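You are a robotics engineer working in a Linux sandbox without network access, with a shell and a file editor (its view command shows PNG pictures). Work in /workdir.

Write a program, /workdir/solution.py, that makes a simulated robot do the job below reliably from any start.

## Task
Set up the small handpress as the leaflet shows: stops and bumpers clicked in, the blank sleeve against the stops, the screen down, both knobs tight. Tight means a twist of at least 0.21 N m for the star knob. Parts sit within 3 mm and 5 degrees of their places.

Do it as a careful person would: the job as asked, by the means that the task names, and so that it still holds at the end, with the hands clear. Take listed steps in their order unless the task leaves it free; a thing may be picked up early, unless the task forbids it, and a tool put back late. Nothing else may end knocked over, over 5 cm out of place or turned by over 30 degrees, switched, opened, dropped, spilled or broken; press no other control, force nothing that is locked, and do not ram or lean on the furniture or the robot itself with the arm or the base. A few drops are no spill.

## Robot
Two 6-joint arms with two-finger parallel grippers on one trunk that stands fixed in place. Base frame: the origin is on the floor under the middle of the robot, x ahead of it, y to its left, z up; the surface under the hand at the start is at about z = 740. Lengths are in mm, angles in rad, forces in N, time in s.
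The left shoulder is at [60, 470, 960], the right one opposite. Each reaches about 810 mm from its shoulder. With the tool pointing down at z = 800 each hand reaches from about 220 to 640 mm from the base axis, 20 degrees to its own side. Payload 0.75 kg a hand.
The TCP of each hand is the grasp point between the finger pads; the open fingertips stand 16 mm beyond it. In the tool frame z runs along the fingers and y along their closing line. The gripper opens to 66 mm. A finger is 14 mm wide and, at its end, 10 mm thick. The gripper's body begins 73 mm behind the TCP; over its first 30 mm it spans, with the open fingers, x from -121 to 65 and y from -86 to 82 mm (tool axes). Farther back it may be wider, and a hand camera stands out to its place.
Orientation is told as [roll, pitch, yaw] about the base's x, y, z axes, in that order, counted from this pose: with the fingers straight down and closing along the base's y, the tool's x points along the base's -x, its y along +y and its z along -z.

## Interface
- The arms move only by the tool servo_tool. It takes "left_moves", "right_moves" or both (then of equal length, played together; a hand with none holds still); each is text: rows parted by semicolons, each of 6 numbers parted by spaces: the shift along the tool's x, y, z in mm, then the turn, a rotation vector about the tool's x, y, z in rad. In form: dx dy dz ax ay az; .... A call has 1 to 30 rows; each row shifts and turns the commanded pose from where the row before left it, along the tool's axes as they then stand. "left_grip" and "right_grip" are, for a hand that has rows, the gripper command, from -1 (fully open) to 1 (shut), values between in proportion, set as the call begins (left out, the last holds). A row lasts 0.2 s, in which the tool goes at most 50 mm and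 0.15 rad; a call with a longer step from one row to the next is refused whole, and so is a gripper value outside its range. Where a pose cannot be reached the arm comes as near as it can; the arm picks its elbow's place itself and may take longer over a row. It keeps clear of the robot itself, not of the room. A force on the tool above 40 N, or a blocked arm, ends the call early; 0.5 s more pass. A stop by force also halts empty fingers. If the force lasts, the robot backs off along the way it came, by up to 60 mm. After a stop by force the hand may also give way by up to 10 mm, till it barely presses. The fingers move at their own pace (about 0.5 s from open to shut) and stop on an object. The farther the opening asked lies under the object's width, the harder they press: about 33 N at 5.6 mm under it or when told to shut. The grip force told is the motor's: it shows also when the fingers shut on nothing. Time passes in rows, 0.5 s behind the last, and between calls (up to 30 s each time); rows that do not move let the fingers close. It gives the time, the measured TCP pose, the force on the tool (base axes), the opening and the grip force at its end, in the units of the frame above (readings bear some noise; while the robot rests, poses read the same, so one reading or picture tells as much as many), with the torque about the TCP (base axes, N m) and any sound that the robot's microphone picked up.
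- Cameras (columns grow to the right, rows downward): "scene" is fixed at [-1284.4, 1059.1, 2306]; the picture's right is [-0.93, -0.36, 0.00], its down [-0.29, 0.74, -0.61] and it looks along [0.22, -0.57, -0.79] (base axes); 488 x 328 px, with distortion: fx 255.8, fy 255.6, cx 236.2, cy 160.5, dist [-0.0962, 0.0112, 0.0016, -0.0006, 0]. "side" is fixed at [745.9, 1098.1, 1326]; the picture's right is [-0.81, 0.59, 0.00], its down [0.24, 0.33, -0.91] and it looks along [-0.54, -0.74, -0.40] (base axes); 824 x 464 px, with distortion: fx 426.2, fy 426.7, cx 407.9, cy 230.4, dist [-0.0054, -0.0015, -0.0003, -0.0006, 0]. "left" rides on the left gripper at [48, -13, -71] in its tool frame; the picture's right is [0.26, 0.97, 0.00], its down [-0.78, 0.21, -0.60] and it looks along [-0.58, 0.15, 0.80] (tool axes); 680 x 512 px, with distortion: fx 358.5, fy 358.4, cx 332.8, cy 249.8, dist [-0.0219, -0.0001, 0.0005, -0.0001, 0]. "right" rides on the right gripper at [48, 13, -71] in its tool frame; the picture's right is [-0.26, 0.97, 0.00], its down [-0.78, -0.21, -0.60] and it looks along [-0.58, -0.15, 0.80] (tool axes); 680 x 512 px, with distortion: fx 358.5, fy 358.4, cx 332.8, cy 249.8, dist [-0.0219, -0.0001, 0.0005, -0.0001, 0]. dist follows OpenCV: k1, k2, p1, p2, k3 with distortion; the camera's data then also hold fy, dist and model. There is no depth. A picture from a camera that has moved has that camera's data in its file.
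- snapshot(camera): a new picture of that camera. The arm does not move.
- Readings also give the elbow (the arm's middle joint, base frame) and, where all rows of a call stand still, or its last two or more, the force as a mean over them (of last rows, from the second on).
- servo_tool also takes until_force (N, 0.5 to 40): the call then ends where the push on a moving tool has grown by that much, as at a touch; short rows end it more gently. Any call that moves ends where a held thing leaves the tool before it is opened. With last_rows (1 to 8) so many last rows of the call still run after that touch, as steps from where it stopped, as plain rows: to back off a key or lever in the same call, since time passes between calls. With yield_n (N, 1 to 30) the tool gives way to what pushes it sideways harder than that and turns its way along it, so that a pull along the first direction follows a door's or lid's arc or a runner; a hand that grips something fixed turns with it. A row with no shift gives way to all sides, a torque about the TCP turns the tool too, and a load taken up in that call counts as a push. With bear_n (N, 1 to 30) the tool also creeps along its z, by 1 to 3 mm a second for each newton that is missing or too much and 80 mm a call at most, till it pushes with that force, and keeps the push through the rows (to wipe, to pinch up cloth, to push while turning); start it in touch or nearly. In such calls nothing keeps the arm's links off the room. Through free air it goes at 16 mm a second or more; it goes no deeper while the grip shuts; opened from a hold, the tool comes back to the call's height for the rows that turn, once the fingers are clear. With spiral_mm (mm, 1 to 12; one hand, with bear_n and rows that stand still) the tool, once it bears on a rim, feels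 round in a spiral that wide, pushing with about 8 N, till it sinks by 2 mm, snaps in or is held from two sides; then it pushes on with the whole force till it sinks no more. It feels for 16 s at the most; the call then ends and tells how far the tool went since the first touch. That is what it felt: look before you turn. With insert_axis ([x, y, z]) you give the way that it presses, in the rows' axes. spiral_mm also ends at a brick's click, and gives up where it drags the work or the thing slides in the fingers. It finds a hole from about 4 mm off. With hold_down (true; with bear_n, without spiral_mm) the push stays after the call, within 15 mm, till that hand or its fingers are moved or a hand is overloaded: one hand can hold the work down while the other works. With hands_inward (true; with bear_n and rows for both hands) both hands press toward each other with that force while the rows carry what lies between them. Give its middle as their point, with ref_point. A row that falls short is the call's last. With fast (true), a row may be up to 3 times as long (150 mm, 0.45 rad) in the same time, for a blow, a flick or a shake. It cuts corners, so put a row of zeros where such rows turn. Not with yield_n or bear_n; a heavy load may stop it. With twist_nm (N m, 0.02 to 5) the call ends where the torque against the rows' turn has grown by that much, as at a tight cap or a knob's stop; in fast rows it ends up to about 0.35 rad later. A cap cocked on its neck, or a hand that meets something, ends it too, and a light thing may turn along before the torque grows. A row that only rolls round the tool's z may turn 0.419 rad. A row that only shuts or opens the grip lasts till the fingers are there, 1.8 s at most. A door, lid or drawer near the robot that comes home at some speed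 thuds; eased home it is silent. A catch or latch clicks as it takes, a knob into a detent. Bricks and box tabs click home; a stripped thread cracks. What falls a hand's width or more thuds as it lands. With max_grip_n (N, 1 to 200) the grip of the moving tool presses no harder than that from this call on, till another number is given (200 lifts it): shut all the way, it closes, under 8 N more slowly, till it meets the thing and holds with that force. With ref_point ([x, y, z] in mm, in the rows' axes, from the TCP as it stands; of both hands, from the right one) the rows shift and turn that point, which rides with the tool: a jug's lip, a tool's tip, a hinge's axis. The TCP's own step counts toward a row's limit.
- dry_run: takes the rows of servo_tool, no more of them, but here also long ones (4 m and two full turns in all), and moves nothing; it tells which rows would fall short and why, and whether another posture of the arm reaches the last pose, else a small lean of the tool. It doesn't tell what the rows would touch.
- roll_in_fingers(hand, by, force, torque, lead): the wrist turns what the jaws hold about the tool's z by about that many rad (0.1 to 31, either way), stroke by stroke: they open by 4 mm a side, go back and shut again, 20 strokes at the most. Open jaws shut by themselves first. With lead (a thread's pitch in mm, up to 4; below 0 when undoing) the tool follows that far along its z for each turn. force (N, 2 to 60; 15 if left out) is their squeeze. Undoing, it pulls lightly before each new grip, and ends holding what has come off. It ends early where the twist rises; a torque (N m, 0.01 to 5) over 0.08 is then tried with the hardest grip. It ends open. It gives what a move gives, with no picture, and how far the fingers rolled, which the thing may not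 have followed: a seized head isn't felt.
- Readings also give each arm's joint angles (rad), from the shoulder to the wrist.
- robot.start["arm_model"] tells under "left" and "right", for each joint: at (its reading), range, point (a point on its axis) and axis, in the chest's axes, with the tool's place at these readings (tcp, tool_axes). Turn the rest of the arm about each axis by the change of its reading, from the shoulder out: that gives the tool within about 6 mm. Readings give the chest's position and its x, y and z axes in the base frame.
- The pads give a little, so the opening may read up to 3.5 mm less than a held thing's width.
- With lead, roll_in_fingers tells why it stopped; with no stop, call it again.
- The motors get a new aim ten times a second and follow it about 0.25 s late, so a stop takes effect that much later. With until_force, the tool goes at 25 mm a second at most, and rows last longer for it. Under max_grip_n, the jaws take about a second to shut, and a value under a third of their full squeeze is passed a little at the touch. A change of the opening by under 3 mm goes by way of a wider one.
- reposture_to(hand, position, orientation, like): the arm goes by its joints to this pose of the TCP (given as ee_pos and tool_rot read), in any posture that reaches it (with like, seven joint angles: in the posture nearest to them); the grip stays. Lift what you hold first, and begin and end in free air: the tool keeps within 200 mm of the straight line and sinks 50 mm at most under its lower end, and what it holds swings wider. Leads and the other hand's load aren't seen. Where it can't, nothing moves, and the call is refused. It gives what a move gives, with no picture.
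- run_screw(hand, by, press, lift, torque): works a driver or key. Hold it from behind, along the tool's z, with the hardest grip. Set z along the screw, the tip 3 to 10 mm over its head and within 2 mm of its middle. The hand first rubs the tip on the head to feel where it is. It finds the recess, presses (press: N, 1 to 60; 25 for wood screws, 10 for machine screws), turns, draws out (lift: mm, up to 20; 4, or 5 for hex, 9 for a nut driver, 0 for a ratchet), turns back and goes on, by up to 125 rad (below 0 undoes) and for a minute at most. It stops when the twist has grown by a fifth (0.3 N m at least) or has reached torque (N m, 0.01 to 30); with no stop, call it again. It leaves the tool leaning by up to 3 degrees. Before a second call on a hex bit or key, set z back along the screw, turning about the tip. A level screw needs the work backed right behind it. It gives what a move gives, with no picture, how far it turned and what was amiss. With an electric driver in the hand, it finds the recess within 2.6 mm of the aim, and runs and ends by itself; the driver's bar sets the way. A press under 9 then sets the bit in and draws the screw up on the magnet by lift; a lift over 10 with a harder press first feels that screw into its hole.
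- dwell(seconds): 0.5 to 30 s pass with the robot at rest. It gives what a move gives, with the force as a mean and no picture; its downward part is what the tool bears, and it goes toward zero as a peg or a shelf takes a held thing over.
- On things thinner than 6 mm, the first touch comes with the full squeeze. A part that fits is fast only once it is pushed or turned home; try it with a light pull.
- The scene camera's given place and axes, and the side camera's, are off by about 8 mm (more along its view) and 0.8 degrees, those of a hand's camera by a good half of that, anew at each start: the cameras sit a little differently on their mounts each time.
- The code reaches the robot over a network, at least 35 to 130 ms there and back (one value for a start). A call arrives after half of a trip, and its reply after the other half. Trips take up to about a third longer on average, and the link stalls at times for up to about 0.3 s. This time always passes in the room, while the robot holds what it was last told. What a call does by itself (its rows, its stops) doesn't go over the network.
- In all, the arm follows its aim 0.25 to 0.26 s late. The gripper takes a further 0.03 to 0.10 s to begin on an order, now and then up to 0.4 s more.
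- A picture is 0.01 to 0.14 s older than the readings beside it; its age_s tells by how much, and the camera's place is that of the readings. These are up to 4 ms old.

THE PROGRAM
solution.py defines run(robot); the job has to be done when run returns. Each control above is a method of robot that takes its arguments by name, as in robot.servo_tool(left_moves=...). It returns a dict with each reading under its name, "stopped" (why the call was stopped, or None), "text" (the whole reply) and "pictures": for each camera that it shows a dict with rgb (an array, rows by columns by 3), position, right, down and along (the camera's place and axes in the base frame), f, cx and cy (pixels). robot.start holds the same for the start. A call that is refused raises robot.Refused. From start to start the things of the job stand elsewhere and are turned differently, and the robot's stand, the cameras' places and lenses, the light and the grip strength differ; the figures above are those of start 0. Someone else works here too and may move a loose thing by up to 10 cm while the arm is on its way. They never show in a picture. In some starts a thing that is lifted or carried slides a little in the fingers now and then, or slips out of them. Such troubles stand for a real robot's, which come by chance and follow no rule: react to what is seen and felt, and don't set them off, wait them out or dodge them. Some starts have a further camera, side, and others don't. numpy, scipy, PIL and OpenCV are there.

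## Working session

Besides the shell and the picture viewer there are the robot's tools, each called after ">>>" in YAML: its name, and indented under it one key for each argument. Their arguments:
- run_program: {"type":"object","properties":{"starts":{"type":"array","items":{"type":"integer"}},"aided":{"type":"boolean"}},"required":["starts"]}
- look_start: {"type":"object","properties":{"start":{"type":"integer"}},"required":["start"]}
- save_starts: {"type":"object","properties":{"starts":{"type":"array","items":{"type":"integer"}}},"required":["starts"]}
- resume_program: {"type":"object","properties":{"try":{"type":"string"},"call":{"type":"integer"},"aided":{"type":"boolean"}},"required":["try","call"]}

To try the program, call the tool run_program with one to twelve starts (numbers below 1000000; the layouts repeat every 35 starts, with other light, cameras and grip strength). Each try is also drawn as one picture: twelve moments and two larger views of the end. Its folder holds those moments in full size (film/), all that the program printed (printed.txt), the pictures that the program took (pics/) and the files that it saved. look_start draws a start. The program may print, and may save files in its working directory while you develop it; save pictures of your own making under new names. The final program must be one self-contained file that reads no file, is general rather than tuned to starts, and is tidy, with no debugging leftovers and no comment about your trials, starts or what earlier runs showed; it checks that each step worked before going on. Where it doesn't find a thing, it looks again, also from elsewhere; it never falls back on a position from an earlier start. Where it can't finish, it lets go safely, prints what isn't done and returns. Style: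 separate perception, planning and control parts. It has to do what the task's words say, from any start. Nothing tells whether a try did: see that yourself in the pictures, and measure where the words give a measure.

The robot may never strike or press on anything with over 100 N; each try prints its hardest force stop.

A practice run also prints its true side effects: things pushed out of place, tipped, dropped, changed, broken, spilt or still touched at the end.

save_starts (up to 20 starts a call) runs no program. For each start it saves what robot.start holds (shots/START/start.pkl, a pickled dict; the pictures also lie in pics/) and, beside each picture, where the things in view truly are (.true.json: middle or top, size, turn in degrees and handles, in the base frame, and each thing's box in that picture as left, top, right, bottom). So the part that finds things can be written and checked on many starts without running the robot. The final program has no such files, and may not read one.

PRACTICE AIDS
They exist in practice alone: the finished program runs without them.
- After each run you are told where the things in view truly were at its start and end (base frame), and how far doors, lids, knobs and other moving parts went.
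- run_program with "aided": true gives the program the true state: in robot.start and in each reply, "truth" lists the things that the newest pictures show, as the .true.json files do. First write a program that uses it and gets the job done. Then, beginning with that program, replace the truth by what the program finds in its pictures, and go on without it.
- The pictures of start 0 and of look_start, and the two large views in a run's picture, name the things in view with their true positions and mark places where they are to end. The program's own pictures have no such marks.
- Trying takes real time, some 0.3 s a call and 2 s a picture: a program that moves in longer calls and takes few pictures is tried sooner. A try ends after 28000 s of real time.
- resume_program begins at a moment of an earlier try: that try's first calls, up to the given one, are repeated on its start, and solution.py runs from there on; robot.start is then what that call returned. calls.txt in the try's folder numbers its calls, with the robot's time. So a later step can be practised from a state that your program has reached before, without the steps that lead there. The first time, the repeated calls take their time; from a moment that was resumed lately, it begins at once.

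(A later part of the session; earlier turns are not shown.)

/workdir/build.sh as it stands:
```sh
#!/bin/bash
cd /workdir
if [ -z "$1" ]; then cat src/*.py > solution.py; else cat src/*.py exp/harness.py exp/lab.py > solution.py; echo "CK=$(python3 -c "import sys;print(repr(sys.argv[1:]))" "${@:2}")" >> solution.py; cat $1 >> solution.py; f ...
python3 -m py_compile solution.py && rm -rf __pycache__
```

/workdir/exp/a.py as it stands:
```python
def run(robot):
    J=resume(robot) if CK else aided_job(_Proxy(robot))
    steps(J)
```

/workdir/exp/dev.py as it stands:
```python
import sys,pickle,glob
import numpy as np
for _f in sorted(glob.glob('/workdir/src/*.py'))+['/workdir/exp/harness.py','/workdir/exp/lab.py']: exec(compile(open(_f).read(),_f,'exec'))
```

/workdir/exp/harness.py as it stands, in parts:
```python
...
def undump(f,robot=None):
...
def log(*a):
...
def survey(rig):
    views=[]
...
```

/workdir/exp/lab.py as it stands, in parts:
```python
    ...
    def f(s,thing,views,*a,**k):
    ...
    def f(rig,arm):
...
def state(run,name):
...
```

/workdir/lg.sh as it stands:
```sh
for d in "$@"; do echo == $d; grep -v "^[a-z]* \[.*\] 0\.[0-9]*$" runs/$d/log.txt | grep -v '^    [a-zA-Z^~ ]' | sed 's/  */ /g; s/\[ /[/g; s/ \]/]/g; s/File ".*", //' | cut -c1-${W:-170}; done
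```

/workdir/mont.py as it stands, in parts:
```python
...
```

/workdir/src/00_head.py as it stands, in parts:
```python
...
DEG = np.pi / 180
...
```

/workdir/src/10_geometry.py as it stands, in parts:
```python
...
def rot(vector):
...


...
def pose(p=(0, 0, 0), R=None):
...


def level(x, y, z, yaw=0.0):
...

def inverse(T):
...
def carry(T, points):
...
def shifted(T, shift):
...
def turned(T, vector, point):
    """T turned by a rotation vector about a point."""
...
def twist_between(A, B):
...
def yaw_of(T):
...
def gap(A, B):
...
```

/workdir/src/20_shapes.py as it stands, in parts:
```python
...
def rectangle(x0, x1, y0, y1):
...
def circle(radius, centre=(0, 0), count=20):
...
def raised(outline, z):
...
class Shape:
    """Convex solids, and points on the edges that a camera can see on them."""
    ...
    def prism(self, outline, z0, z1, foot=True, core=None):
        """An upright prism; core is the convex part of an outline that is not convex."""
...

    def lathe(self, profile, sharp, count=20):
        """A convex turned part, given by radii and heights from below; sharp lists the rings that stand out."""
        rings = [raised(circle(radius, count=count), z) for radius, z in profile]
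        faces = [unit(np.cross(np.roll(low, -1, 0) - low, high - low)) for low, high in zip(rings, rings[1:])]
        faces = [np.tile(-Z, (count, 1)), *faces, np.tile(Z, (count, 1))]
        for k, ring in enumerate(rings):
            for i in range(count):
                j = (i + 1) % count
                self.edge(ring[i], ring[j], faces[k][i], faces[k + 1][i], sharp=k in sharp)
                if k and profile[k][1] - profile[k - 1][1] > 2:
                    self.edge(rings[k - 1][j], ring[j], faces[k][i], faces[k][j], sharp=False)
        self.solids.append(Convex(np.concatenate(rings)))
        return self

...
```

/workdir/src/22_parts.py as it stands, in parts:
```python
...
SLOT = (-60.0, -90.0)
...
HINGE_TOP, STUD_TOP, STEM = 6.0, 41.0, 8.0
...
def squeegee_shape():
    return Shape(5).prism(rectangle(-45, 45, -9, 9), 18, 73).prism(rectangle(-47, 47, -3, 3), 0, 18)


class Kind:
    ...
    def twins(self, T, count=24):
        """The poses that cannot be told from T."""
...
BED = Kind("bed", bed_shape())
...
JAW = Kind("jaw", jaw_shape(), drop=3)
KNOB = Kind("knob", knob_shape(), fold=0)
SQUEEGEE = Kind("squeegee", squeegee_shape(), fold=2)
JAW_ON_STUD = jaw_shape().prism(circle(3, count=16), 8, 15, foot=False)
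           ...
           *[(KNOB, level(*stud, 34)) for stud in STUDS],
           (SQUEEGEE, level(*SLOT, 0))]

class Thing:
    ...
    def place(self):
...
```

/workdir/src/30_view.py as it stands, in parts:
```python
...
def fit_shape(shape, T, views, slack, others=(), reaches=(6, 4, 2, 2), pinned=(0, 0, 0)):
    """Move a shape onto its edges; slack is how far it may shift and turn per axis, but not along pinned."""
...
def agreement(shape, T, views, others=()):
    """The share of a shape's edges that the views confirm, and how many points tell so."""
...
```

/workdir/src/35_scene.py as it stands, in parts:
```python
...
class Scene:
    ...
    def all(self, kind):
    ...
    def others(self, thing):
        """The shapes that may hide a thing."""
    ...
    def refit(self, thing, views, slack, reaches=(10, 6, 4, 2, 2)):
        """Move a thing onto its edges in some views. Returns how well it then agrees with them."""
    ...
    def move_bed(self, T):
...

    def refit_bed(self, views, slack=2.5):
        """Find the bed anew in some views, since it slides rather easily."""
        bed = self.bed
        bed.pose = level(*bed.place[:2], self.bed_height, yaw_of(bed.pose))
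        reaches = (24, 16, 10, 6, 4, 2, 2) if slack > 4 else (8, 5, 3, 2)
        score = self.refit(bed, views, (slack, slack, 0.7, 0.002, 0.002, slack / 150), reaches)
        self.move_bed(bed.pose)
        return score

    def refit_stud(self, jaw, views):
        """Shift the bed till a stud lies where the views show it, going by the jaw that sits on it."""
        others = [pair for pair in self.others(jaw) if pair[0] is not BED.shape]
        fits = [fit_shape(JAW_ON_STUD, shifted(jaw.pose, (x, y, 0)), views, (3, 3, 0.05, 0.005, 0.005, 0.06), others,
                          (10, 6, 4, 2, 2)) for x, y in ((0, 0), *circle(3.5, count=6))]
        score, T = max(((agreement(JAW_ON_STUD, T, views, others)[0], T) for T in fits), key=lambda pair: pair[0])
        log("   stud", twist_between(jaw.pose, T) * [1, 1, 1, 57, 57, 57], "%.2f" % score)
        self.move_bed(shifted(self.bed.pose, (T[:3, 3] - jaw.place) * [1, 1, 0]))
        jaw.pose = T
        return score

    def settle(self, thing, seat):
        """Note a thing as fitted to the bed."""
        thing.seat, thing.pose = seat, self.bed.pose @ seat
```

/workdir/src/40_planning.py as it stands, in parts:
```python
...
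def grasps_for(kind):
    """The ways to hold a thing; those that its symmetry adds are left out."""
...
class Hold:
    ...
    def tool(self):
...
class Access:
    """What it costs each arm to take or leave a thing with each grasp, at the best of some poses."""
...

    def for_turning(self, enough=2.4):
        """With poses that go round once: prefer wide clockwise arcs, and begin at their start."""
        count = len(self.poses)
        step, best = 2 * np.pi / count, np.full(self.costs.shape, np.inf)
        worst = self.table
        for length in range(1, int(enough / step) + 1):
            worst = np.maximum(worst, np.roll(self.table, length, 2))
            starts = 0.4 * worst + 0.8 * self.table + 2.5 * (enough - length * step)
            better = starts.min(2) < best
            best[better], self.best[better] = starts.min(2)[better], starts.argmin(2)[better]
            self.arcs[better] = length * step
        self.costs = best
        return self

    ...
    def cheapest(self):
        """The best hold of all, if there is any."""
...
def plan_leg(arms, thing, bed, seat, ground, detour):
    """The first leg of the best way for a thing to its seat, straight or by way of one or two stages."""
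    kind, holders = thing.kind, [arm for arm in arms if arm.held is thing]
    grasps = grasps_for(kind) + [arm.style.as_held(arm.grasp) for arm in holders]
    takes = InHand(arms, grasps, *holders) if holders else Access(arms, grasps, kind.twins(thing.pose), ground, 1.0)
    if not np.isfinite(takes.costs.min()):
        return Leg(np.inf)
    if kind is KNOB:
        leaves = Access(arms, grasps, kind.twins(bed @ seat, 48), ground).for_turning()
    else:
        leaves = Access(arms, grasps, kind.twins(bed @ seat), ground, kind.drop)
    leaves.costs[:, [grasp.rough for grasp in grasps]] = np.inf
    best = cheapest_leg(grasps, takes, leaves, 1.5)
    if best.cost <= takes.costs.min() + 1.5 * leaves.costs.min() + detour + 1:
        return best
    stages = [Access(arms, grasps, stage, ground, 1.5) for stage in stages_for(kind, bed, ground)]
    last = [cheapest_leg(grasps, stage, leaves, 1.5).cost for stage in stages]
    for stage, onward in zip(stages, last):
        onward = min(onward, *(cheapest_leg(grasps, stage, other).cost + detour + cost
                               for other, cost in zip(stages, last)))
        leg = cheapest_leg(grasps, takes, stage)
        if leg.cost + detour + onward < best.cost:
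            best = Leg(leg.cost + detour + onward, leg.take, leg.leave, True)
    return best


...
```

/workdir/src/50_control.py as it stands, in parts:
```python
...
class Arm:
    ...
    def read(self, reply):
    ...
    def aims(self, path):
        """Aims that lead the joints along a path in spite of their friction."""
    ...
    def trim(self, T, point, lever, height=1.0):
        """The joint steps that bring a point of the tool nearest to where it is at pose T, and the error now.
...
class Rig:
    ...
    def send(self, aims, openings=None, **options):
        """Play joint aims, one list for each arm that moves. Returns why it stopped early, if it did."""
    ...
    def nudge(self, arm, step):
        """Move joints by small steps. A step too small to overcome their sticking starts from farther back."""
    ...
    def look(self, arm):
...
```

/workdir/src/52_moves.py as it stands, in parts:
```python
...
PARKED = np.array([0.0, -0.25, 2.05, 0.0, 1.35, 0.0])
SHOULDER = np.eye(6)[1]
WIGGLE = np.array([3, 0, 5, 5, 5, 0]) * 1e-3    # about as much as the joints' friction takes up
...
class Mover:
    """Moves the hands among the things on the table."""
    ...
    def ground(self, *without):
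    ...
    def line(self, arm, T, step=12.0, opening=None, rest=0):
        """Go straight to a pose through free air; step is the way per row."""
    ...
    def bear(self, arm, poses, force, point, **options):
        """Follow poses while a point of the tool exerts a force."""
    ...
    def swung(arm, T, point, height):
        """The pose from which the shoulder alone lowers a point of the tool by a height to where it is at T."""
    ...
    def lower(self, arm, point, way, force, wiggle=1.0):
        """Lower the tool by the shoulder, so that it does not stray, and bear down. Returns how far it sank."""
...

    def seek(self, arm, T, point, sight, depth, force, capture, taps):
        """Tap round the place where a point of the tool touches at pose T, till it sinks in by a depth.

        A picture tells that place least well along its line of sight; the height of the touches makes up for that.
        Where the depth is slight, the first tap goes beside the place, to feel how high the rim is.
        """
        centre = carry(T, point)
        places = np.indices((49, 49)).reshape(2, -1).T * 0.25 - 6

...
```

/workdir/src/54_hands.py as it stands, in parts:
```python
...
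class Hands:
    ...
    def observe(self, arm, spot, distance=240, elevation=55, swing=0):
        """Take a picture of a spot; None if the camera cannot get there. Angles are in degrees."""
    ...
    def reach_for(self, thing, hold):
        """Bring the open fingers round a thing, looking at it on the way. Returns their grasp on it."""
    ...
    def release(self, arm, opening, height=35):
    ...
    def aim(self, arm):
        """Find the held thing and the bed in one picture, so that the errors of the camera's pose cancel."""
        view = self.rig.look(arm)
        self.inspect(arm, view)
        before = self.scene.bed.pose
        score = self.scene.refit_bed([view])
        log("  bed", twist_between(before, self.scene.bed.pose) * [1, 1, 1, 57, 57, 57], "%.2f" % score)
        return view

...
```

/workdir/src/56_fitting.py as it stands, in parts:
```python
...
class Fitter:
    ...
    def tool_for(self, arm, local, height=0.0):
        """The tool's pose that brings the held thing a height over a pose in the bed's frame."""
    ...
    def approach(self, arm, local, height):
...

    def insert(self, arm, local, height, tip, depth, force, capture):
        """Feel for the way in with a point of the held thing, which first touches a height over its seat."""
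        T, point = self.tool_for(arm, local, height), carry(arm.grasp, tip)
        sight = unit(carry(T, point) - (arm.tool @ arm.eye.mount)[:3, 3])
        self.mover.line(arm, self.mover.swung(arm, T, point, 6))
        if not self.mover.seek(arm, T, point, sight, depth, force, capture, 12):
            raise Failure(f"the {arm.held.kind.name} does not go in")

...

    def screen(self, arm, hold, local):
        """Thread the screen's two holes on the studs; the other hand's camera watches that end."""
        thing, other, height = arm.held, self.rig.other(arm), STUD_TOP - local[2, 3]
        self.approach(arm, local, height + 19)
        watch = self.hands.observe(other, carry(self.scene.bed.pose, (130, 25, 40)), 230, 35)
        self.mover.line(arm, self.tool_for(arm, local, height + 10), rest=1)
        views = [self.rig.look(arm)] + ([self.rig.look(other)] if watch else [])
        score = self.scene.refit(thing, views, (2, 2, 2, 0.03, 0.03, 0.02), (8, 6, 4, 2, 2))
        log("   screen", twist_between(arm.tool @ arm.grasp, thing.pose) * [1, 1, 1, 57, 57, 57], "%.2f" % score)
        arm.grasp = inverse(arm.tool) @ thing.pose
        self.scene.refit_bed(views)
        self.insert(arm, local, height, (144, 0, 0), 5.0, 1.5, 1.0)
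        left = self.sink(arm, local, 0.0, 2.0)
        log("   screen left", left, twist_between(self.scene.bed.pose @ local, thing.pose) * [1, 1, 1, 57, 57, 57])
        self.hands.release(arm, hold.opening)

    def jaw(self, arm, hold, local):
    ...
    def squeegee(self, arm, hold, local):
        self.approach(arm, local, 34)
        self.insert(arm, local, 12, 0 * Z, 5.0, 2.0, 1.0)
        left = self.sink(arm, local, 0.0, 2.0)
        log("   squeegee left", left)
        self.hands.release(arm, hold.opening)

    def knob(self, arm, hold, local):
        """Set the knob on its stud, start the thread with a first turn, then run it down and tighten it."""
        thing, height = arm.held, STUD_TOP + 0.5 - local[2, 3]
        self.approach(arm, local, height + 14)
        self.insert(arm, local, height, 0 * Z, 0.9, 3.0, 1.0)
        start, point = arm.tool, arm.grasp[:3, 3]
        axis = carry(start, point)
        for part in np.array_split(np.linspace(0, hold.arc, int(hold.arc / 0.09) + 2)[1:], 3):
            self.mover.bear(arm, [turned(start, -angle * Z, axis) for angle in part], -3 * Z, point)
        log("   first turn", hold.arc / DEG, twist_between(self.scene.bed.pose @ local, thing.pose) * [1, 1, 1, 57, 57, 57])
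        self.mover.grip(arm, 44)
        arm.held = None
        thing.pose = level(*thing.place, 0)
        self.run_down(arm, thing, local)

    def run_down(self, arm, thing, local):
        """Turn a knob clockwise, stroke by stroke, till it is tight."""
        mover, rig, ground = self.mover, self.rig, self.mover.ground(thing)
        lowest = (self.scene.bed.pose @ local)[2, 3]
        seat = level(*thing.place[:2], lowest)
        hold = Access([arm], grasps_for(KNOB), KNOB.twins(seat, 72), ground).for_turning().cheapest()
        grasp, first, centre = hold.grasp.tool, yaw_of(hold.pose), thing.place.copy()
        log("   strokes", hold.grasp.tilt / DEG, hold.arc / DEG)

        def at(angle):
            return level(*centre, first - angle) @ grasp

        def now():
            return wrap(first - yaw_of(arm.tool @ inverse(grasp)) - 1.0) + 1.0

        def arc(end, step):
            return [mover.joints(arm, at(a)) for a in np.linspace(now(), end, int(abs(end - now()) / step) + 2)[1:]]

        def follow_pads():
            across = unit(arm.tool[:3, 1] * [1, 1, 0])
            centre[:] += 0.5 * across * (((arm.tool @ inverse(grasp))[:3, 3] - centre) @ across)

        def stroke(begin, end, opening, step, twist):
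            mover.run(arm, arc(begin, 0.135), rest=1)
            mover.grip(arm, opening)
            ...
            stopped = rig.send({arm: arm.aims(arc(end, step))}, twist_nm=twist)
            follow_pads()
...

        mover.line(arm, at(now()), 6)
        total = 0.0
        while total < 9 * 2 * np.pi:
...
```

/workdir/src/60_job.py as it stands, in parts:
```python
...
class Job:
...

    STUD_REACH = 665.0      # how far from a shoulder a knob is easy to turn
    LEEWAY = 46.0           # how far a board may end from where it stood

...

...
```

```bash
cd /workdir && python3 - <<'E'
p='src/52_moves.py'; s=open(p).read()
i=s.index("    def seek(self")
s=s[:i]+'''    def seek(self, arm, T, point, sight, depth, force, capture, taps, test=None):
        """Tap round the place where a point of the tool touches at pose T, till it sinks by a depth or passes a test.

        A picture tells that place least well along its line of sight; the height of the touches makes up for that.
        """
        centre = carry(T, point)
        places = np.indices((49, 49)).reshape(2, -1).T * 0.25 - 6

        def here():
            return carry(arm.tool, point) - centre

        def caught(offset):
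            return np.exp(-(np.sum((places - offset[..., None, :]) ** 2, -1) / capture ** 2) ** 2)

        catches, untried = caught(places), np.ones(len(places))
        heights, drift = [], np.zeros(2)
        for tap in range(taps):
            surface = np.median(heights) if heights else 0.0
            squared = np.sum((places - sight[:2] * surface * sight[2] / (sight[2] ** 2 + 0.15)) ** 2, 1)
            belief = untried * (np.exp(-squared / 2) + 0.08 * np.exp(-squared / 10))
            chances = catches @ belief
            goal = self.swung(arm, shifted(T, np.r_[places[chances.argmax()] - drift, surface]), point, 5.0)
            if here()[2] < surface + 3:
                self.rig.nudge(arm, SHOULDER * (surface + 5 - here()[2]) / arm.rates(point)[2, 1])
            for attempt in range(8):
                arc = arm.rates(point)[:3, 1]
                landing = (here() + arc * (surface - here()[2]) / arc[2])[:2]
                if caught(landing + drift) @ belief > (0.7 - 0.06 * attempt) * chances.max():
                    break
                self.rig.nudge(arm, arm.trim(goal, point, 40.0, 0.3)[0])
            sank = self.lower(arm, point, max(here()[2] - surface, 0.1), force)
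            trace = [here()]
            while sank > 0.3 and here()[2] > surface - depth:
                sank = self.lower(arm, point, 0, force)
                trace.append(here())
            log("  tap", tap, attempt, places[chances.argmax()], landing, *trace[:1], *trace[1:][-1:])
            if test() if test else here()[2] <= surface - depth:
                return True
            if trace[-1][2] > 6:
                break
            untried *= 1 - 0.8 * caught(np.array([landing, *np.array(trace)[:, :2]])).max(0)
            drift += 0.3 * (np.clip(trace[0][:2] - landing, -1, 1) - drift)
            heights.append(trace[-1][2])
        return False

    def is_tied(self, arm, point):
        """Does a point of the tool stay where it is under a light pull, upward and toward the robot's side?"""
        q, start, rates = arm.q, carry(arm.tool, point), arm.rates(point)
        step = WAIST * -10 * np.sign(rates[0, 0]) / np.linalg.norm(rates[:3, 0]) + SHOULDER * 3.5 / rates[2, 1]
        self.rig.send({arm: arm.aims([q + step / 2, q + step, q + step])})
        moved = carry(arm.tool, point) - start
        log("   tied?", moved)
        if np.linalg.norm(moved[:2]) > 4:
            return False
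        arm.lean = np.zeros(6)
        self.rig.send({arm: [q + arm.sag]})
        return True
'''
s=s.replace("SHOULDER = np.eye(6)[1]","WAIST, SHOULDER = np.eye(6)[:2]")
open(p,'w').write(s)

p='src/56_fitting.py'; s=open(p).read()
s=s.replace('''    def insert(self, arm, local, height, tip, depth, force, capture):''','''    def insert(self, arm, local, height, tip, depth, force, capture, test=None):''')
s=s.replace("force, capture, 12):","force, capture, 7, test):")
i=s.index("    def knob(self"); j=s.index("        def at(angle):")
s=s[:i]+'''    def knob(self, arm, hold, local):
        """Set the knob on its stud and turn it till the thread holds it."""
        height, point = STUD_TOP + 1 - local[2, 3], arm.grasp[:3, 3]
        view = self.approach(arm, local, height + 12)
        self.scene.refit_stud(min(self.scene.all(JAW), key=lambda jaw: gap(jaw.pose, hold.pose)), [view])

        def turn(angle, force):
            start = arm.tool
            self.mover.bear(arm, [turned(start, -part * Z, carry(start, point))
                                  for part in np.linspace(0, angle, int(angle / 0.09) + 2)[1:]], -force * Z, point)

        def catches():
            start = arm.tool
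            turn(0.5, 2.5)
            if self.mover.is_tied(arm, point):
                return True
            self.mover.line(arm, shifted(start, 6 * Z))
            return False

        self.insert(arm, local, height, 0 * Z, 3.0, 2.5, 1.2, catches)
        turn(hold.arc - 0.5, 0.5)
        thing = arm.held
        self.hands.release(arm, hold.opening)
        thing.pose = self.scene.bed.pose @ level(*local[:2, 3], STUD_TOP - 0.5, yaw_of(inverse(self.scene.bed.pose) @ thing.pose))
        self.run_down(thing, local)

    def run_down(self, thing, local):
        """Turn a knob clockwise, stroke by stroke, till it is tight."""
        mover, rig = self.mover, self.rig
        lowest = (self.scene.bed.pose @ local)[2, 3]
        seats = KNOB.twins(level(*thing.place[:2], lowest), 72)
        hold = Access(rig.arms, grasps_for(KNOB), seats, mover.ground(thing)).for_turning(2.4).cheapest()
        arm, grasp, first = hold.arm, hold.grasp.tool, yaw_of(hold.pose)
        hold.pose = level(*thing.place, first)
        self.hands.reach_for(thing, hold)
        centre = thing.place.copy()
        log("   strokes", hold.grasp.tilt / DEG, hold.arc / DEG)

'''+s[j:]
s=s.replace("        mover.line(arm, at(now()), 6)\n","")
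open(p,'w').write(s)
p='src/40_planning.py'; s=open(p).read()
s=s.replace("def for_turning(self, enough=2.4):","def for_turning(self, enough, least=0.6):")
s=s.replace("            better = starts.min(2) < best\n","            better = (starts.min(2) < best) & (length * step > least)\n")
s=s.replace("kind.twins(bed @ seat, 48), ground).for_turning()","kind.twins(bed @ seat, 48), ground).for_turning(1.1)")
open(p,'w').write(s)
E
./build.sh exp/a.py /workdir/runs/041_start5/s10.pkl 409
```

```text
(no output)
```

>>> resume_program:
  try: "041_start5"
  call: 409

```text
start 5: the program ran to its end; ended at 1196 s after 306 calls; force stops 0; side effects: none; picture: runs/045_start5/film.png
truly, at the start (base frame, mm): press bed middle [472.0, 0.0, 761.0], turned -90.0 degrees; glass platen middle [441.0, 213.0, 762.0], turned -95.0 degrees; blank sleeve middle [462.0, -407.0, 759.0], turned 0.0 degrees; sleeve screen middle [497.0, 380.0, 768.0], turned -114.0 degrees; clamp jaw middle [415.0, -262.0, 752.0], turned -148.0 degrees; clamp jaw middle [488.0, -476.0, 744.0], turned -91.0 degrees; small squeegee middle [587.0, -295.0, 787.0], turned -90.0 degrees; register stop middle [324.0, -161.0, 746.0], turned 156.0 degrees; register stop middle [408.0, -161.0, 746.0], turned -16.0 degrees; register stop middle [432.0, -205.0, 760.0], turned -90.0 degrees; screen bumper middle [476.0, -154.0, 747.0], turned -50.0 degrees; screen bumper middle [532.0, -205.0, 761.0], turned -90.0 degrees; star knob middle [355.0, -230.0, 759.0], turned 75.0 degrees; star knob middle [358.0, -349.0, 759.0], turned 57.0 degrees; fittings board middle [462.0, -310.0, 754.0], turned -90.0 degrees; screen hinge middle [614.0, 25.0, 775.0], turned to -0.0 degrees (shut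 0.0, open 65.0)
truly, at the end (base frame, mm): press bed middle [421.0, 1.0, 761.0], turned -91.0 degrees; sleeve screen middle [416.0, 27.0, 786.0], turned -91.0 degrees; clamp jaw middle [564.0, 72.0, 796.0], turned -89.0 degrees; clamp jaw middle [563.0, -24.0, 796.0], turned -90.0 degrees; small squeegee middle [361.0, -89.0, 800.0], turned 179.0 degrees; star knob middle [560.0, -24.0, 816.0], turned 3.0 degrees; star knob middle [561.0, 72.0, 816.0], turned 1.0 degrees; screen hinge middle [564.0, 24.0, 775.0], turned to -0.0 degrees (shut 0.0, open 65.0); fittings board middle [462.0, -310.0, 754.0], turned -90.0 degrees; screen board middle [450.0, 309.0, 749.0], turned -95.0 degrees; green t-shirt middle [498.0, 638.0, 766.0]
truly, parts that move: screen hinge turns from 0 (shut) to 65 (open) degrees: -0 at the start, -0 to -0 on the way, -0 at the end
```

```bash
cd /workdir && bash lg.sh 045_start5
```

```text
== 045_start5
CHECKPOINT s10 409 573.9
leg knob [352.05 -349.82 747.43] 3.5 staged t 573
 reach knob right tilt -10 61.5 [-0.08 -0.26 -0.06 -0. -0. -0.36] 0.61
 inhand [-0.45 -0.14 -0.31 0.08 -0.23 -0.35] 0.70 open 30.7
leg knob [355.64 -350.83 779.82] 3.3 held staged t 588
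 inhand [-0.04 -0.04 -0.05 -0.06 0. -0.05] 0.70 open 30.7
 bed [0.34 0.92 0.01 0.02 0.06 -0.48] 0.79
 set [0.52 1.48 -0.77 0.05 0.27 -0.04]
leg knob [263.57 -31.14 796.05] 1.1 t 601
 reach knob left tilt 25 61.5 [-0.46 1.33 -0.02 0.02 0.06 -0.39] 0.71
 inhand [-0.3 0.23 -0.17 0.17 0.06 0.02] 0.61 open 30.1
leg knob [263.31 -24.51 822.37] 0.8 held t 621
 inhand [0.03 0.04 0.02 0.11 0.21 -0.09] 0.59 open 30.1
 bed [0.61 0.12 0.27 0.01 -0.05 0.16] 0.38
 stud [0.67 -0.31 0. -0.05 -0.05 1.1] 0.62
 tap 0 0 [0. 0.] [0.7 0.46] [-0.27 0.32 -1.49] [-0.02 0.27 -1.66]
 tied? [-0.06 -0.06 0.21]
 reach knob left tilt 40 61.5 [-1.23 0.06 -0.19 -0.05 0.02 0.21] 0.68
 strokes 40.0 119.99999999999999
 stroke 120 [557.83 70.12 810.34] 
 stroke 120 [557.88 70.07 810.01] 
 stroke 120 [557.89 70.14 809.68] 
 stroke 120 [557.92 70.15 809.34] 
 stroke 119 [557.95 70.05 809.01] 
 stroke 120 [557.94 69.97 808.68] 
 stroke 120 [558. 69.94 808.34] 
 stroke 120 [557.81 70.08 808.01] 
 stroke 120 [557.73 70.14 807.68] 
 stroke 120 [557.53 70.37 807.35] 
 stroke 120 [557.48 70.48 807.01] 
 stroke 120 [557.41 70.67 806.68] 
 stroke 119 [557.43 70.75 806.35] 
 stroke 120 [557.05 70.99 806.02] 
 stroke 120 [556.89 71.33 805.68] 
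 stroke 120 [556.89 71.43 805.35] 
 stroke 120 [556.8 71.59 805.02] 
 stroke 90 [556.95 71.92 804.77] stopped in row 13 (left hand): the torque grew by the amount asked; the commanded pose is now the measured one
 stroke 6 [557.18 72.85 804.75] stopped in row 7 (left hand): the torque grew by the amount asked; the commanded pose is now the measured one
CHECKPOINT s11 545 857.1
leg knob [350.18 -230.92 747.34] 1.9 t 857
 reach knob right tilt 35 61.5 [-0.53 0.08 0.11 -0. 0. -0.7] 0.60
 inhand [-1.33 -0.15 -0.72 -0.1 -0.36 0.1] 0.53 open 30.5
leg knob [353.58 -229.32 781.76] 0.9 held t 872
 inhand [0.2 -0.09 0.1 -0.11 0.2 -0.06] 0.58 open 30.5
 bed [-0.42 0.09 -0.47 0.01 0.05 -0.46] 0.20
 stud [-0.66 4.17 0.01 0.09 -0.23 0.66] 0.70
 tap 0 1 [0. 0.] [0.14 0.69] [-0.18 0.79 -1.42] [-0.11 0.97 -1.5]
 tied? [-0.77 -0.85 0.44]
 reach knob right tilt 45 61.5 [-0.55 -0.35 -0.02 0.03 0.02 0.29] 0.67
 strokes 45.0 100.0
 stroke 100 [555.06 -23.7 809.97] 
 stroke 100 [554.98 -23.86 809.69] 
 stroke 100 [555.01 -23.87 809.41] 
 stroke 100 [554.96 -23.92 809.13] 
 stroke 101 [555.16 -24.02 808.86] 
 stroke 100 [555.02 -24.07 808.58] 
 stroke 100 [555. -24.16 808.3] 
 stroke 100 [554.94 -24.5 808.02] 
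 stroke 100 [554.76 -24.59 807.74] 
 stroke 100 [554.9 -24.69 807.46] 
 stroke 101 [554.77 -24.86 807.19] 
 stroke 100 [554.81 -25.23 806.91] 
 stroke 100 [554.91 -25.3 806.63] 
 stroke 100 [554.87 -25.32 806.35] 
 stroke 100 [554.93 -25.38 806.07] 
 stroke 100 [555.08 -25.32 805.8] 
 stroke 100 [555.11 -25.39 805.52] 
 stroke 100 [555.02 -25.63 805.24] 
 stroke 100 [555.04 -25.69 804.96] 
 stroke 100 [555.03 -26.08 804.69] 
 stroke 100 [554.95 -26.24 804.41] 
 stroke 53 [555.14 -26.37 804.26] stopped in row 9 (right hand): the torque grew by the amount asked; the commanded pose is now the measured one
 stroke 2 [554.73 -26.21 804.26] stopped in row 4 (right hand): the torque grew by the amount asked; the commanded pose is now the measured one
CHECKPOINT s12 671 1131.3
leg squeegee [584.4 -297.49 749.81] 0.5 t 1131
 reach squeegee right tilt 0 48.0 [-1.16 1.15 -0.04 0.02 0.01 1.2] 0.43
 inhand [1.96 0.03 1. -0.09 -1.46 -0.42] 0.53 open 17.0
leg squeegee [581.22 -299.33 775.01] 0.2 held t 1144
 inhand [-0.09 -0.06 0.97 -0.23 2.22 0.68] 0.60 open 17.0
 bed [0. 0.18 0.04 -0.01 -0.02 0.15] 0.13
 tap 0 0 [0. 0.] [-0.73 -0.33] [-2.82 -1.15 -1.63] [-5.04 -1.79 -3.55]
 tap 1 3 [1. -0.25] [0.25 -0.55] [-0.07 -0.55 -3.54] [-0.08 -0.37 -3.75]
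 tap 2 2 [1.5 -0.25] [1.08 -0.94] [1.45 0.12 -3.79] [2.04 0.79 -3.51]
 tap 3 2 [0.5 1.] [0.25 0.32] [-0.33 -0.5 -3.56] [-0.63 -1.14 -3.74]
 tap 4 1 [2. -1.] [1.56 -1.53] [-1.07 -4.15 -6.68] [-3.89 -4.93 -9.42]
 squeegee left -0.1392920306909673
CHECKPOINT s13 715 1196.0
```

```bash
cd /workdir && ls runs/045_start5/o*; python3 mont.py v/a.png 2 0.75 $(ls runs/045_start5/o* | tail -2)
```

```text
runs/045_start5/o001_knob.jpg
runs/045_start5/o002_knob.jpg
runs/045_start5/o003_bed.jpg
runs/045_start5/o004_knob.jpg
runs/045_start5/o005_knob.jpg
runs/045_start5/o006_bed.jpg
runs/045_start5/o007_knob.jpg
runs/045_start5/o008_knob.jpg
runs/045_start5/o009_knob.jpg
runs/045_start5/o010_knob.jpg
runs/045_start5/o011_bed.jpg
runs/045_start5/o012_knob.jpg
runs/045_start5/o013_knob.jpg
runs/045_start5/o014_squeegee.jpg
runs/045_start5/o015_squeegee.jpg
runs/045_start5/o016_bed.jpg
```

View /workdir/v/a.png

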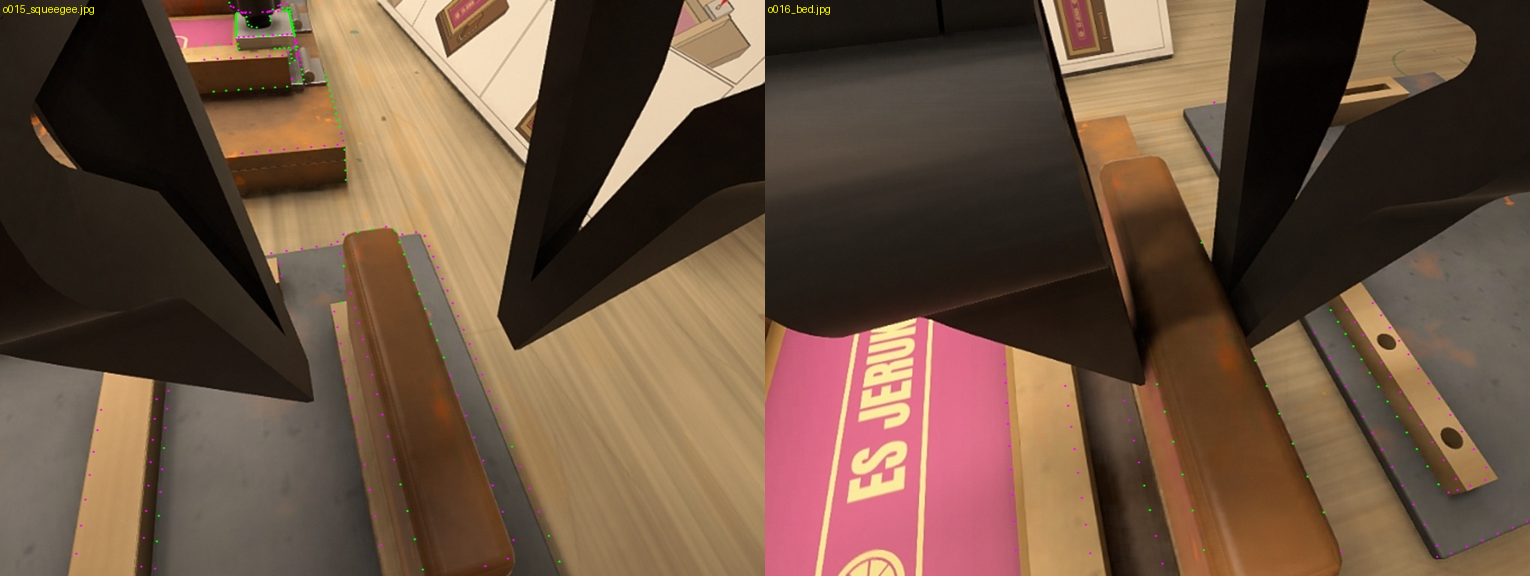

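```bash
cd /workdir && python3 - <<'E'
p='src/20_shapes.py'; s=open(p).read()
s=s.replace('''    def lathe(self, profile, sharp, count=20):
        """A convex turned part, given by radii and heights from below; sharp lists the rings that stand out."""
        rings = [raised(circle(radius, count=count), z) for radius, z in profile]
''','''    def lathe(self, profile, sharp, count=20, stretch=(0, 0)):
        """A convex turned part, given by radii and heights from below; sharp lists the rings that stand out.

        Its quarters may be pulled apart by twice the stretch, to make a rounded block.
        """
        spokes = circle(1, count=count) @ rot(Z * np.pi / count)[:2, :2]
        rings = [raised(radius * spokes + np.sign(spokes) * stretch, z) for radius, z in profile]
''')
open(p,'w').write(s)
E
cat > exp/q.py <<'E'
exec(open('/workdir/exp/dev.py').read())
import os
names=sorted(f[:-4] for f in os.listdir('runs/045_start5/st'))[-4:]; print(names)
sv,_=undump('runs/039_start5/survey.pkl')
J=undump('runs/040_start5/s1.pkl')
for arm in J.rig.arms:
    for v in sv[(arm.name=='right')::2]: v.eye=arm.eye; v.pose=arm.eye.tool(v.q)@arm.eye.mount; v.mask=None
sq=J.scene.all(SQUEEGEE)[0]; print(sq.place)
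vs=[state('045_start5',n)[0] for n in names[:2]]
def mk(r,hx,hy,top):
    a=np.array([0,30,60,85])*DEG
    prof=[(r,18)]+[(r*np.cos(t),top-r+r*np.sin(t)) for t in a]
    return Shape(5).lathe(prof,(0,),12,(hx-r,hy-r))
for r in (2,3,4,5):
  for hx,hy in ((45,9),(45.5,9),(45,8.5)):
    sh=mk(r,hx,hy,73); out=[]
    for V in (sv,vs):
        T=fit_shape(sh,sq.pose,V,[2,2,2,.01,.01,.02],J.scene.others(sq)); out+=[T[:3,3],agreement(sh,T,V,J.scene.others(sq))]
    print(r,hx,hy,*out)
E
python3 exp/q.py
```

```text
['673_right', '675_right', '683_right', '685_right']
[ 584.4  -297.49  749.81][ WARN:0@1.113] global loadsave.cpp:275 findDecoder imread_('/workdir/runs/045_start5/pics/673_right.png'): can't open/read file: check file path/integrity
Traceback (most recent call last):
  File "/workdir/exp/q.py", line 9, in <module>
    vs=[state('045_start5',n)[0] for n in names[:2]]
        ~~~~~^^^^^^^^^^^^^^^^
  File "/workdir/exp/lab.py", line 51, in state
    v,scene,held=undump('/workdir/runs/%s/st/%s.pkl'%(run,name)); v.rgb=cv2.imread('/workdir/runs/%s/pics/%s.png'%(run,name))[:,:,::-1].copy()
                                                                        ~~~~~~~~~~~~~~~~~~~~~~~~~~~~~~~~~~~~~~~~~~~~~~~~~~~~~^^^^^^^^^^
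TypeError: 'NoneType' object is not subscriptable
```

```bash
cd /workdir && ls runs/045_start5/pics/*.png | xargs -n1 basename | tr '\n' ' '; echo; ls runs/045_start5/st | tr '\n' ' '; echo; grep snapshot runs/045_start5/calls.txt | tail -4
```

```text
463_right.png 465_right.png 473_right.png 475_right.png 486_left.png 488_left.png 497_left.png 499_left.png 511_left.png 513_left.png 607_right.png 609_right.png 614_right.png 617_right.png 630_right.png 632_right.png 737_right.png 739_right.png 748_right.png 750_right.png 
411_right.pkl 413_right.pkl 421_right.pkl 423_right.pkl 433_left.pkl 435_left.pkl 444_left.pkl 446_left.pkl 457_left.pkl 459_left.pkl 548_right.pkl 550_right.pkl 555_right.pkl 557_right.pkl 570_right.pkl 572_right.pkl 673_right.pkl 675_right.pkl 683_right.pkl 685_right.pkl 
673 1134.3 s snapshot
675 1135.9 s snapshot
683 1144.2 s snapshot
685 1151.0 s snapshot
```

```bash
cd /workdir && python3 - <<'E'
p='exp/lab.py'; s=open(p).read()
s=s.replace("""v.rgb=cv2.imread('/workdir/runs/%s/pics/%s.png'%(run,name))[:,:,::-1].copy()""","""import glob,os
    key=lambda f:int(os.path.basename(f).split('_')[0])
    a=sorted(glob.glob('/workdir/runs/%s/st/*.pkl'%run),key=key); b=[f for f in sorted(glob.glob('/workdir/runs/%s/pics/*.png'%run),key=key) if key(f)>0 and f.endswith(('left.png','right.png'))]
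    k=[os.path.basename(f)[:-4] for f in a].index(name)
    v.rgb=cv2.imread(b[k-len(a)])[:,:,::-1].copy()""")
open(p,'w').write(s)
E
python3 exp/q.py
```

```text
['673_right', '675_right', '683_right', '685_right']
[ 584.4  -297.49  749.81]
2 45 9 [ 584.04 -296.97  750.96] (np.float64(0.7104375822991472), 401) [ 582.79 -297.49  750.61] (np.float64(0.5976383929479443), 76)
2 45.5 9 [ 583.98 -297.29  750.86] (np.float64(0.7410891431530524), 413) [ 582.84 -297.26  750.2 ] (np.float64(0.625590327901838), 78)
2 45 8.5 [ 583.38 -296.95  751.52] (np.float64(0.6944654074303294), 401) [ 582.16 -297.31  751.84] (np.float64(0.6481617117449855), 77)
3 45 9 [ 583.86 -296.74  751.48] (np.float64(0.7277942503087634), 390) [ 582.64 -297.48  752.18] (np.float64(0.6168128231388218), 74)
3 45.5 9 [ 583.74 -296.92  751.62] (np.float64(0.752544169808833), 388) [ 582.77 -297.45  751.68] (np.float64(0.6389356443221792), 74)
3 45 8.5 [ 583.41 -295.92  751.18] (np.float64(0.7166021719312233), 380) [ 582.98 -297.69  752.72] (np.float64(0.5736736537608114), 72)
4 45 9 [ 583.73 -295.98  751.76] (np.float64(0.7179074058113636), 385) [ 582.68 -297.62  753.22] (np.float64(0.6287949227955982), 71)
4 45.5 9 [ 583.56 -296.63  752.  ] (np.float64(0.764764240230093), 383) [ 582.74 -297.85  752.96] (np.float64(0.6555090313551372), 70)
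4 45 8.5 [ 583.08 -295.53  751.6 ] (np.float64(0.7074483507368274), 381) [ 583.65 -297.68  753.54] (np.float64(0.5527519075222749), 71)
5 45 9 [ 583.42 -295.58  752.23] (np.float64(0.6833228378828515), 388) [ 582.47 -297.37  753.92] (np.float64(0.6226571610402549), 74)
5 45.5 9 [ 583.43 -296.2   752.18] (np.float64(0.7176463588584856), 392) [ 582.47 -297.2   753.29] (np.float64(0.6320206173935282), 75)
5 45 8.5 [ 582.53 -295.08  752.29] (np.float64(0.6789630781556224), 388) [ 584.88 -299.01  750.36] (np.float64(0.4951159736913695), 73)
```

```bash
cd /workdir && python3 - <<'E'
p='src/22_parts.py'; s=open(p).read()
s=s.replace('''    return Shape(5).prism(rectangle(-45, 45, -9, 9), 18, 73).prism(rectangle(-47, 47, -3, 3), 0, 18)
''','''    handle = [(3.6, 18), (3.6, 70), (3.1, 71.8), (1.8, 73.1), (0.3, 73.6)]
    return Shape(5).lathe(handle, (0,), 12, (42.1, 5.5)).prism(rectangle(-47, 47, -3, 3), 0, 18)
''')
s=s.replace("(SQUEEGEE, level(*SLOT, 0))]","(SQUEEGEE, level(*SLOT, -6))]")
open(p,'w').write(s)

p='src/35_scene.py'; s=open(p).read()
i=s.index("    def refit_bed"); j=s.index("    def settle(")
s=s[:i]+'''    def refit_bed(self, views, slack=2.5):
        """Find the bed anew in some views, since it slides rather easily; not if they show too little of it."""
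        bed, before = self.bed, self.bed.pose
        bed.pose = level(*bed.place[:2], self.bed_height, yaw_of(bed.pose))
        reaches = (24, 16, 10, 6, 4, 2, 2) if slack > 4 else (8, 5, 3, 2)
        score = self.refit(bed, views, (slack, slack, 0.7, 0.002, 0.002, slack / 150), reaches)
        log("  bed", twist_between(before, bed.pose) * [1, 1, 1, 57, 57, 57], "%.2f" % score)
        self.move_bed(bed.pose if score > 0.4 else before)
        return score

    def find_stud(self, near, views):
        """The foot of the free part of a stud as the views show it, going by the jaw that sits on it."""
        jaw = min(self.all(JAW), key=lambda thing: gap(thing.pose, near))
        others = [pair for pair in self.others(jaw) if pair[0] is not BED.shape]
        fits = [fit_shape(JAW_ON_STUD, shifted(jaw.pose, (x, y, 0)), views, (3, 3, 0.05, 0.005, 0.005, 0.06), others,
                          (10, 6, 4, 2, 2)) for x, y in ((0, 0), *circle(3.5, count=6))]
        score, T = max(((agreement(JAW_ON_STUD, T, views, others)[0], T) for T in fits), key=lambda pair: pair[0])
        log("   stud", twist_between(jaw.pose, T) * [1, 1, 1, 57, 57, 57], "%.2f" % score)
        return carry(T, 8 * Z)

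'''+s[j:]
open(p,'w').write(s)

p='src/54_hands.py'; s=open(p).read()
s=s.replace('''        before = self.scene.bed.pose
        score = self.scene.refit_bed([view])
        log("  bed", twist_between(before, self.scene.bed.pose) * [1, 1, 1, 57, 57, 57], "%.2f" % score)
''','''        self.scene.refit_bed([view])
''')
open(p,'w').write(s)

p='src/56_fitting.py'; s=open(p).read()
i=s.index("    def screen(self"); j=s.index("        self.insert(arm, local, height, (144")
s=s[:i]+'''    def screen(self, arm, hold, local):
        """Thread the screen's two holes on the studs."""
        thing, height = arm.held, STUD_TOP - local[2, 3]
        self.approach_watched(arm, local, height + 10, (130, 25, 40))
'''+s[j:]
s=s.replace('''    def insert(self''','''    def approach_watched(self, arm, local, height, spot):
        """Approach with a thing that blocks its own hand's view; the other hand's camera watches a spot of the bed."""
        thing, other = arm.held, self.rig.other(arm)
        self.approach(arm, local, height + 9)
        watch = self.hands.observe(other, carry(self.scene.bed.pose, spot), 230, 35)
        self.mover.line(arm, self.tool_for(arm, local, height), rest=1)
        views = [self.rig.look(arm)] + ([watch and self.rig.look(other)] if watch else [])
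        score = self.scene.refit(thing, views, (2, 2, 2, 0.03, 0.03, 0.02), (8, 6, 4, 2, 2))
        log("   watched", len(views), twist_between(arm.tool @ arm.grasp, thing.pose) * [1, 1, 1, 57, 57, 57], "%.2f" % score)
        arm.grasp = inverse(arm.tool) @ thing.pose
        self.scene.refit_bed(views)

    def insert(self''').replace("[watch and self.rig.look(other)]","[self.rig.look(other)]")
s=s.replace('''        self.approach(arm, local, 34)
        self.insert(arm, local, 12, 0 * Z, 5.0, 2.0, 1.0)
''','''        self.approach_watched(arm, local, 28, (*SLOT, 25))
        self.insert(arm, local, 18, 0 * Z, 7.0, 1.5, 1.0)
''')
s=s.replace('''        self.scene.refit_stud(min(self.scene.all(JAW), key=lambda jaw: gap(jaw.pose, hold.pose)), [view])
''','''        local = pose(carry(inverse(self.scene.bed.pose), self.scene.find_stud(hold.pose, [view])), local[:3, :3])
''')
s=s.replace('''        thing.pose = self.scene.bed.pose @ level(*local[:2, 3], STUD_TOP - 0.5, yaw_of(inverse(self.scene.bed.pose) @ thing.pose))
''','''        thing.pose = level(*thing.place[:2], self.scene.bed_height + STUD_TOP - 0.5, yaw_of(thing.pose))
''')
open(p,'w').write(s)
p='exp/a.py'; s=open(p).read()
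s+="    import resource; log('peak MB',resource.getrusage(resource.RUSAGE_SELF).ru_maxrss/1e3,'cpu',time.process_time())\n"
open(p,'w').write(s)
E
sed -i 's/LEEWAY = 46.0 /LEEWAY = 44.0 /' src/60_job.py
./build.sh exp/a.py; free -m
```

```text
               total        used        free      shared  buff/cache   available
Mem:            3987         359        3538          13         308        3627
Swap:              0           0           0
```

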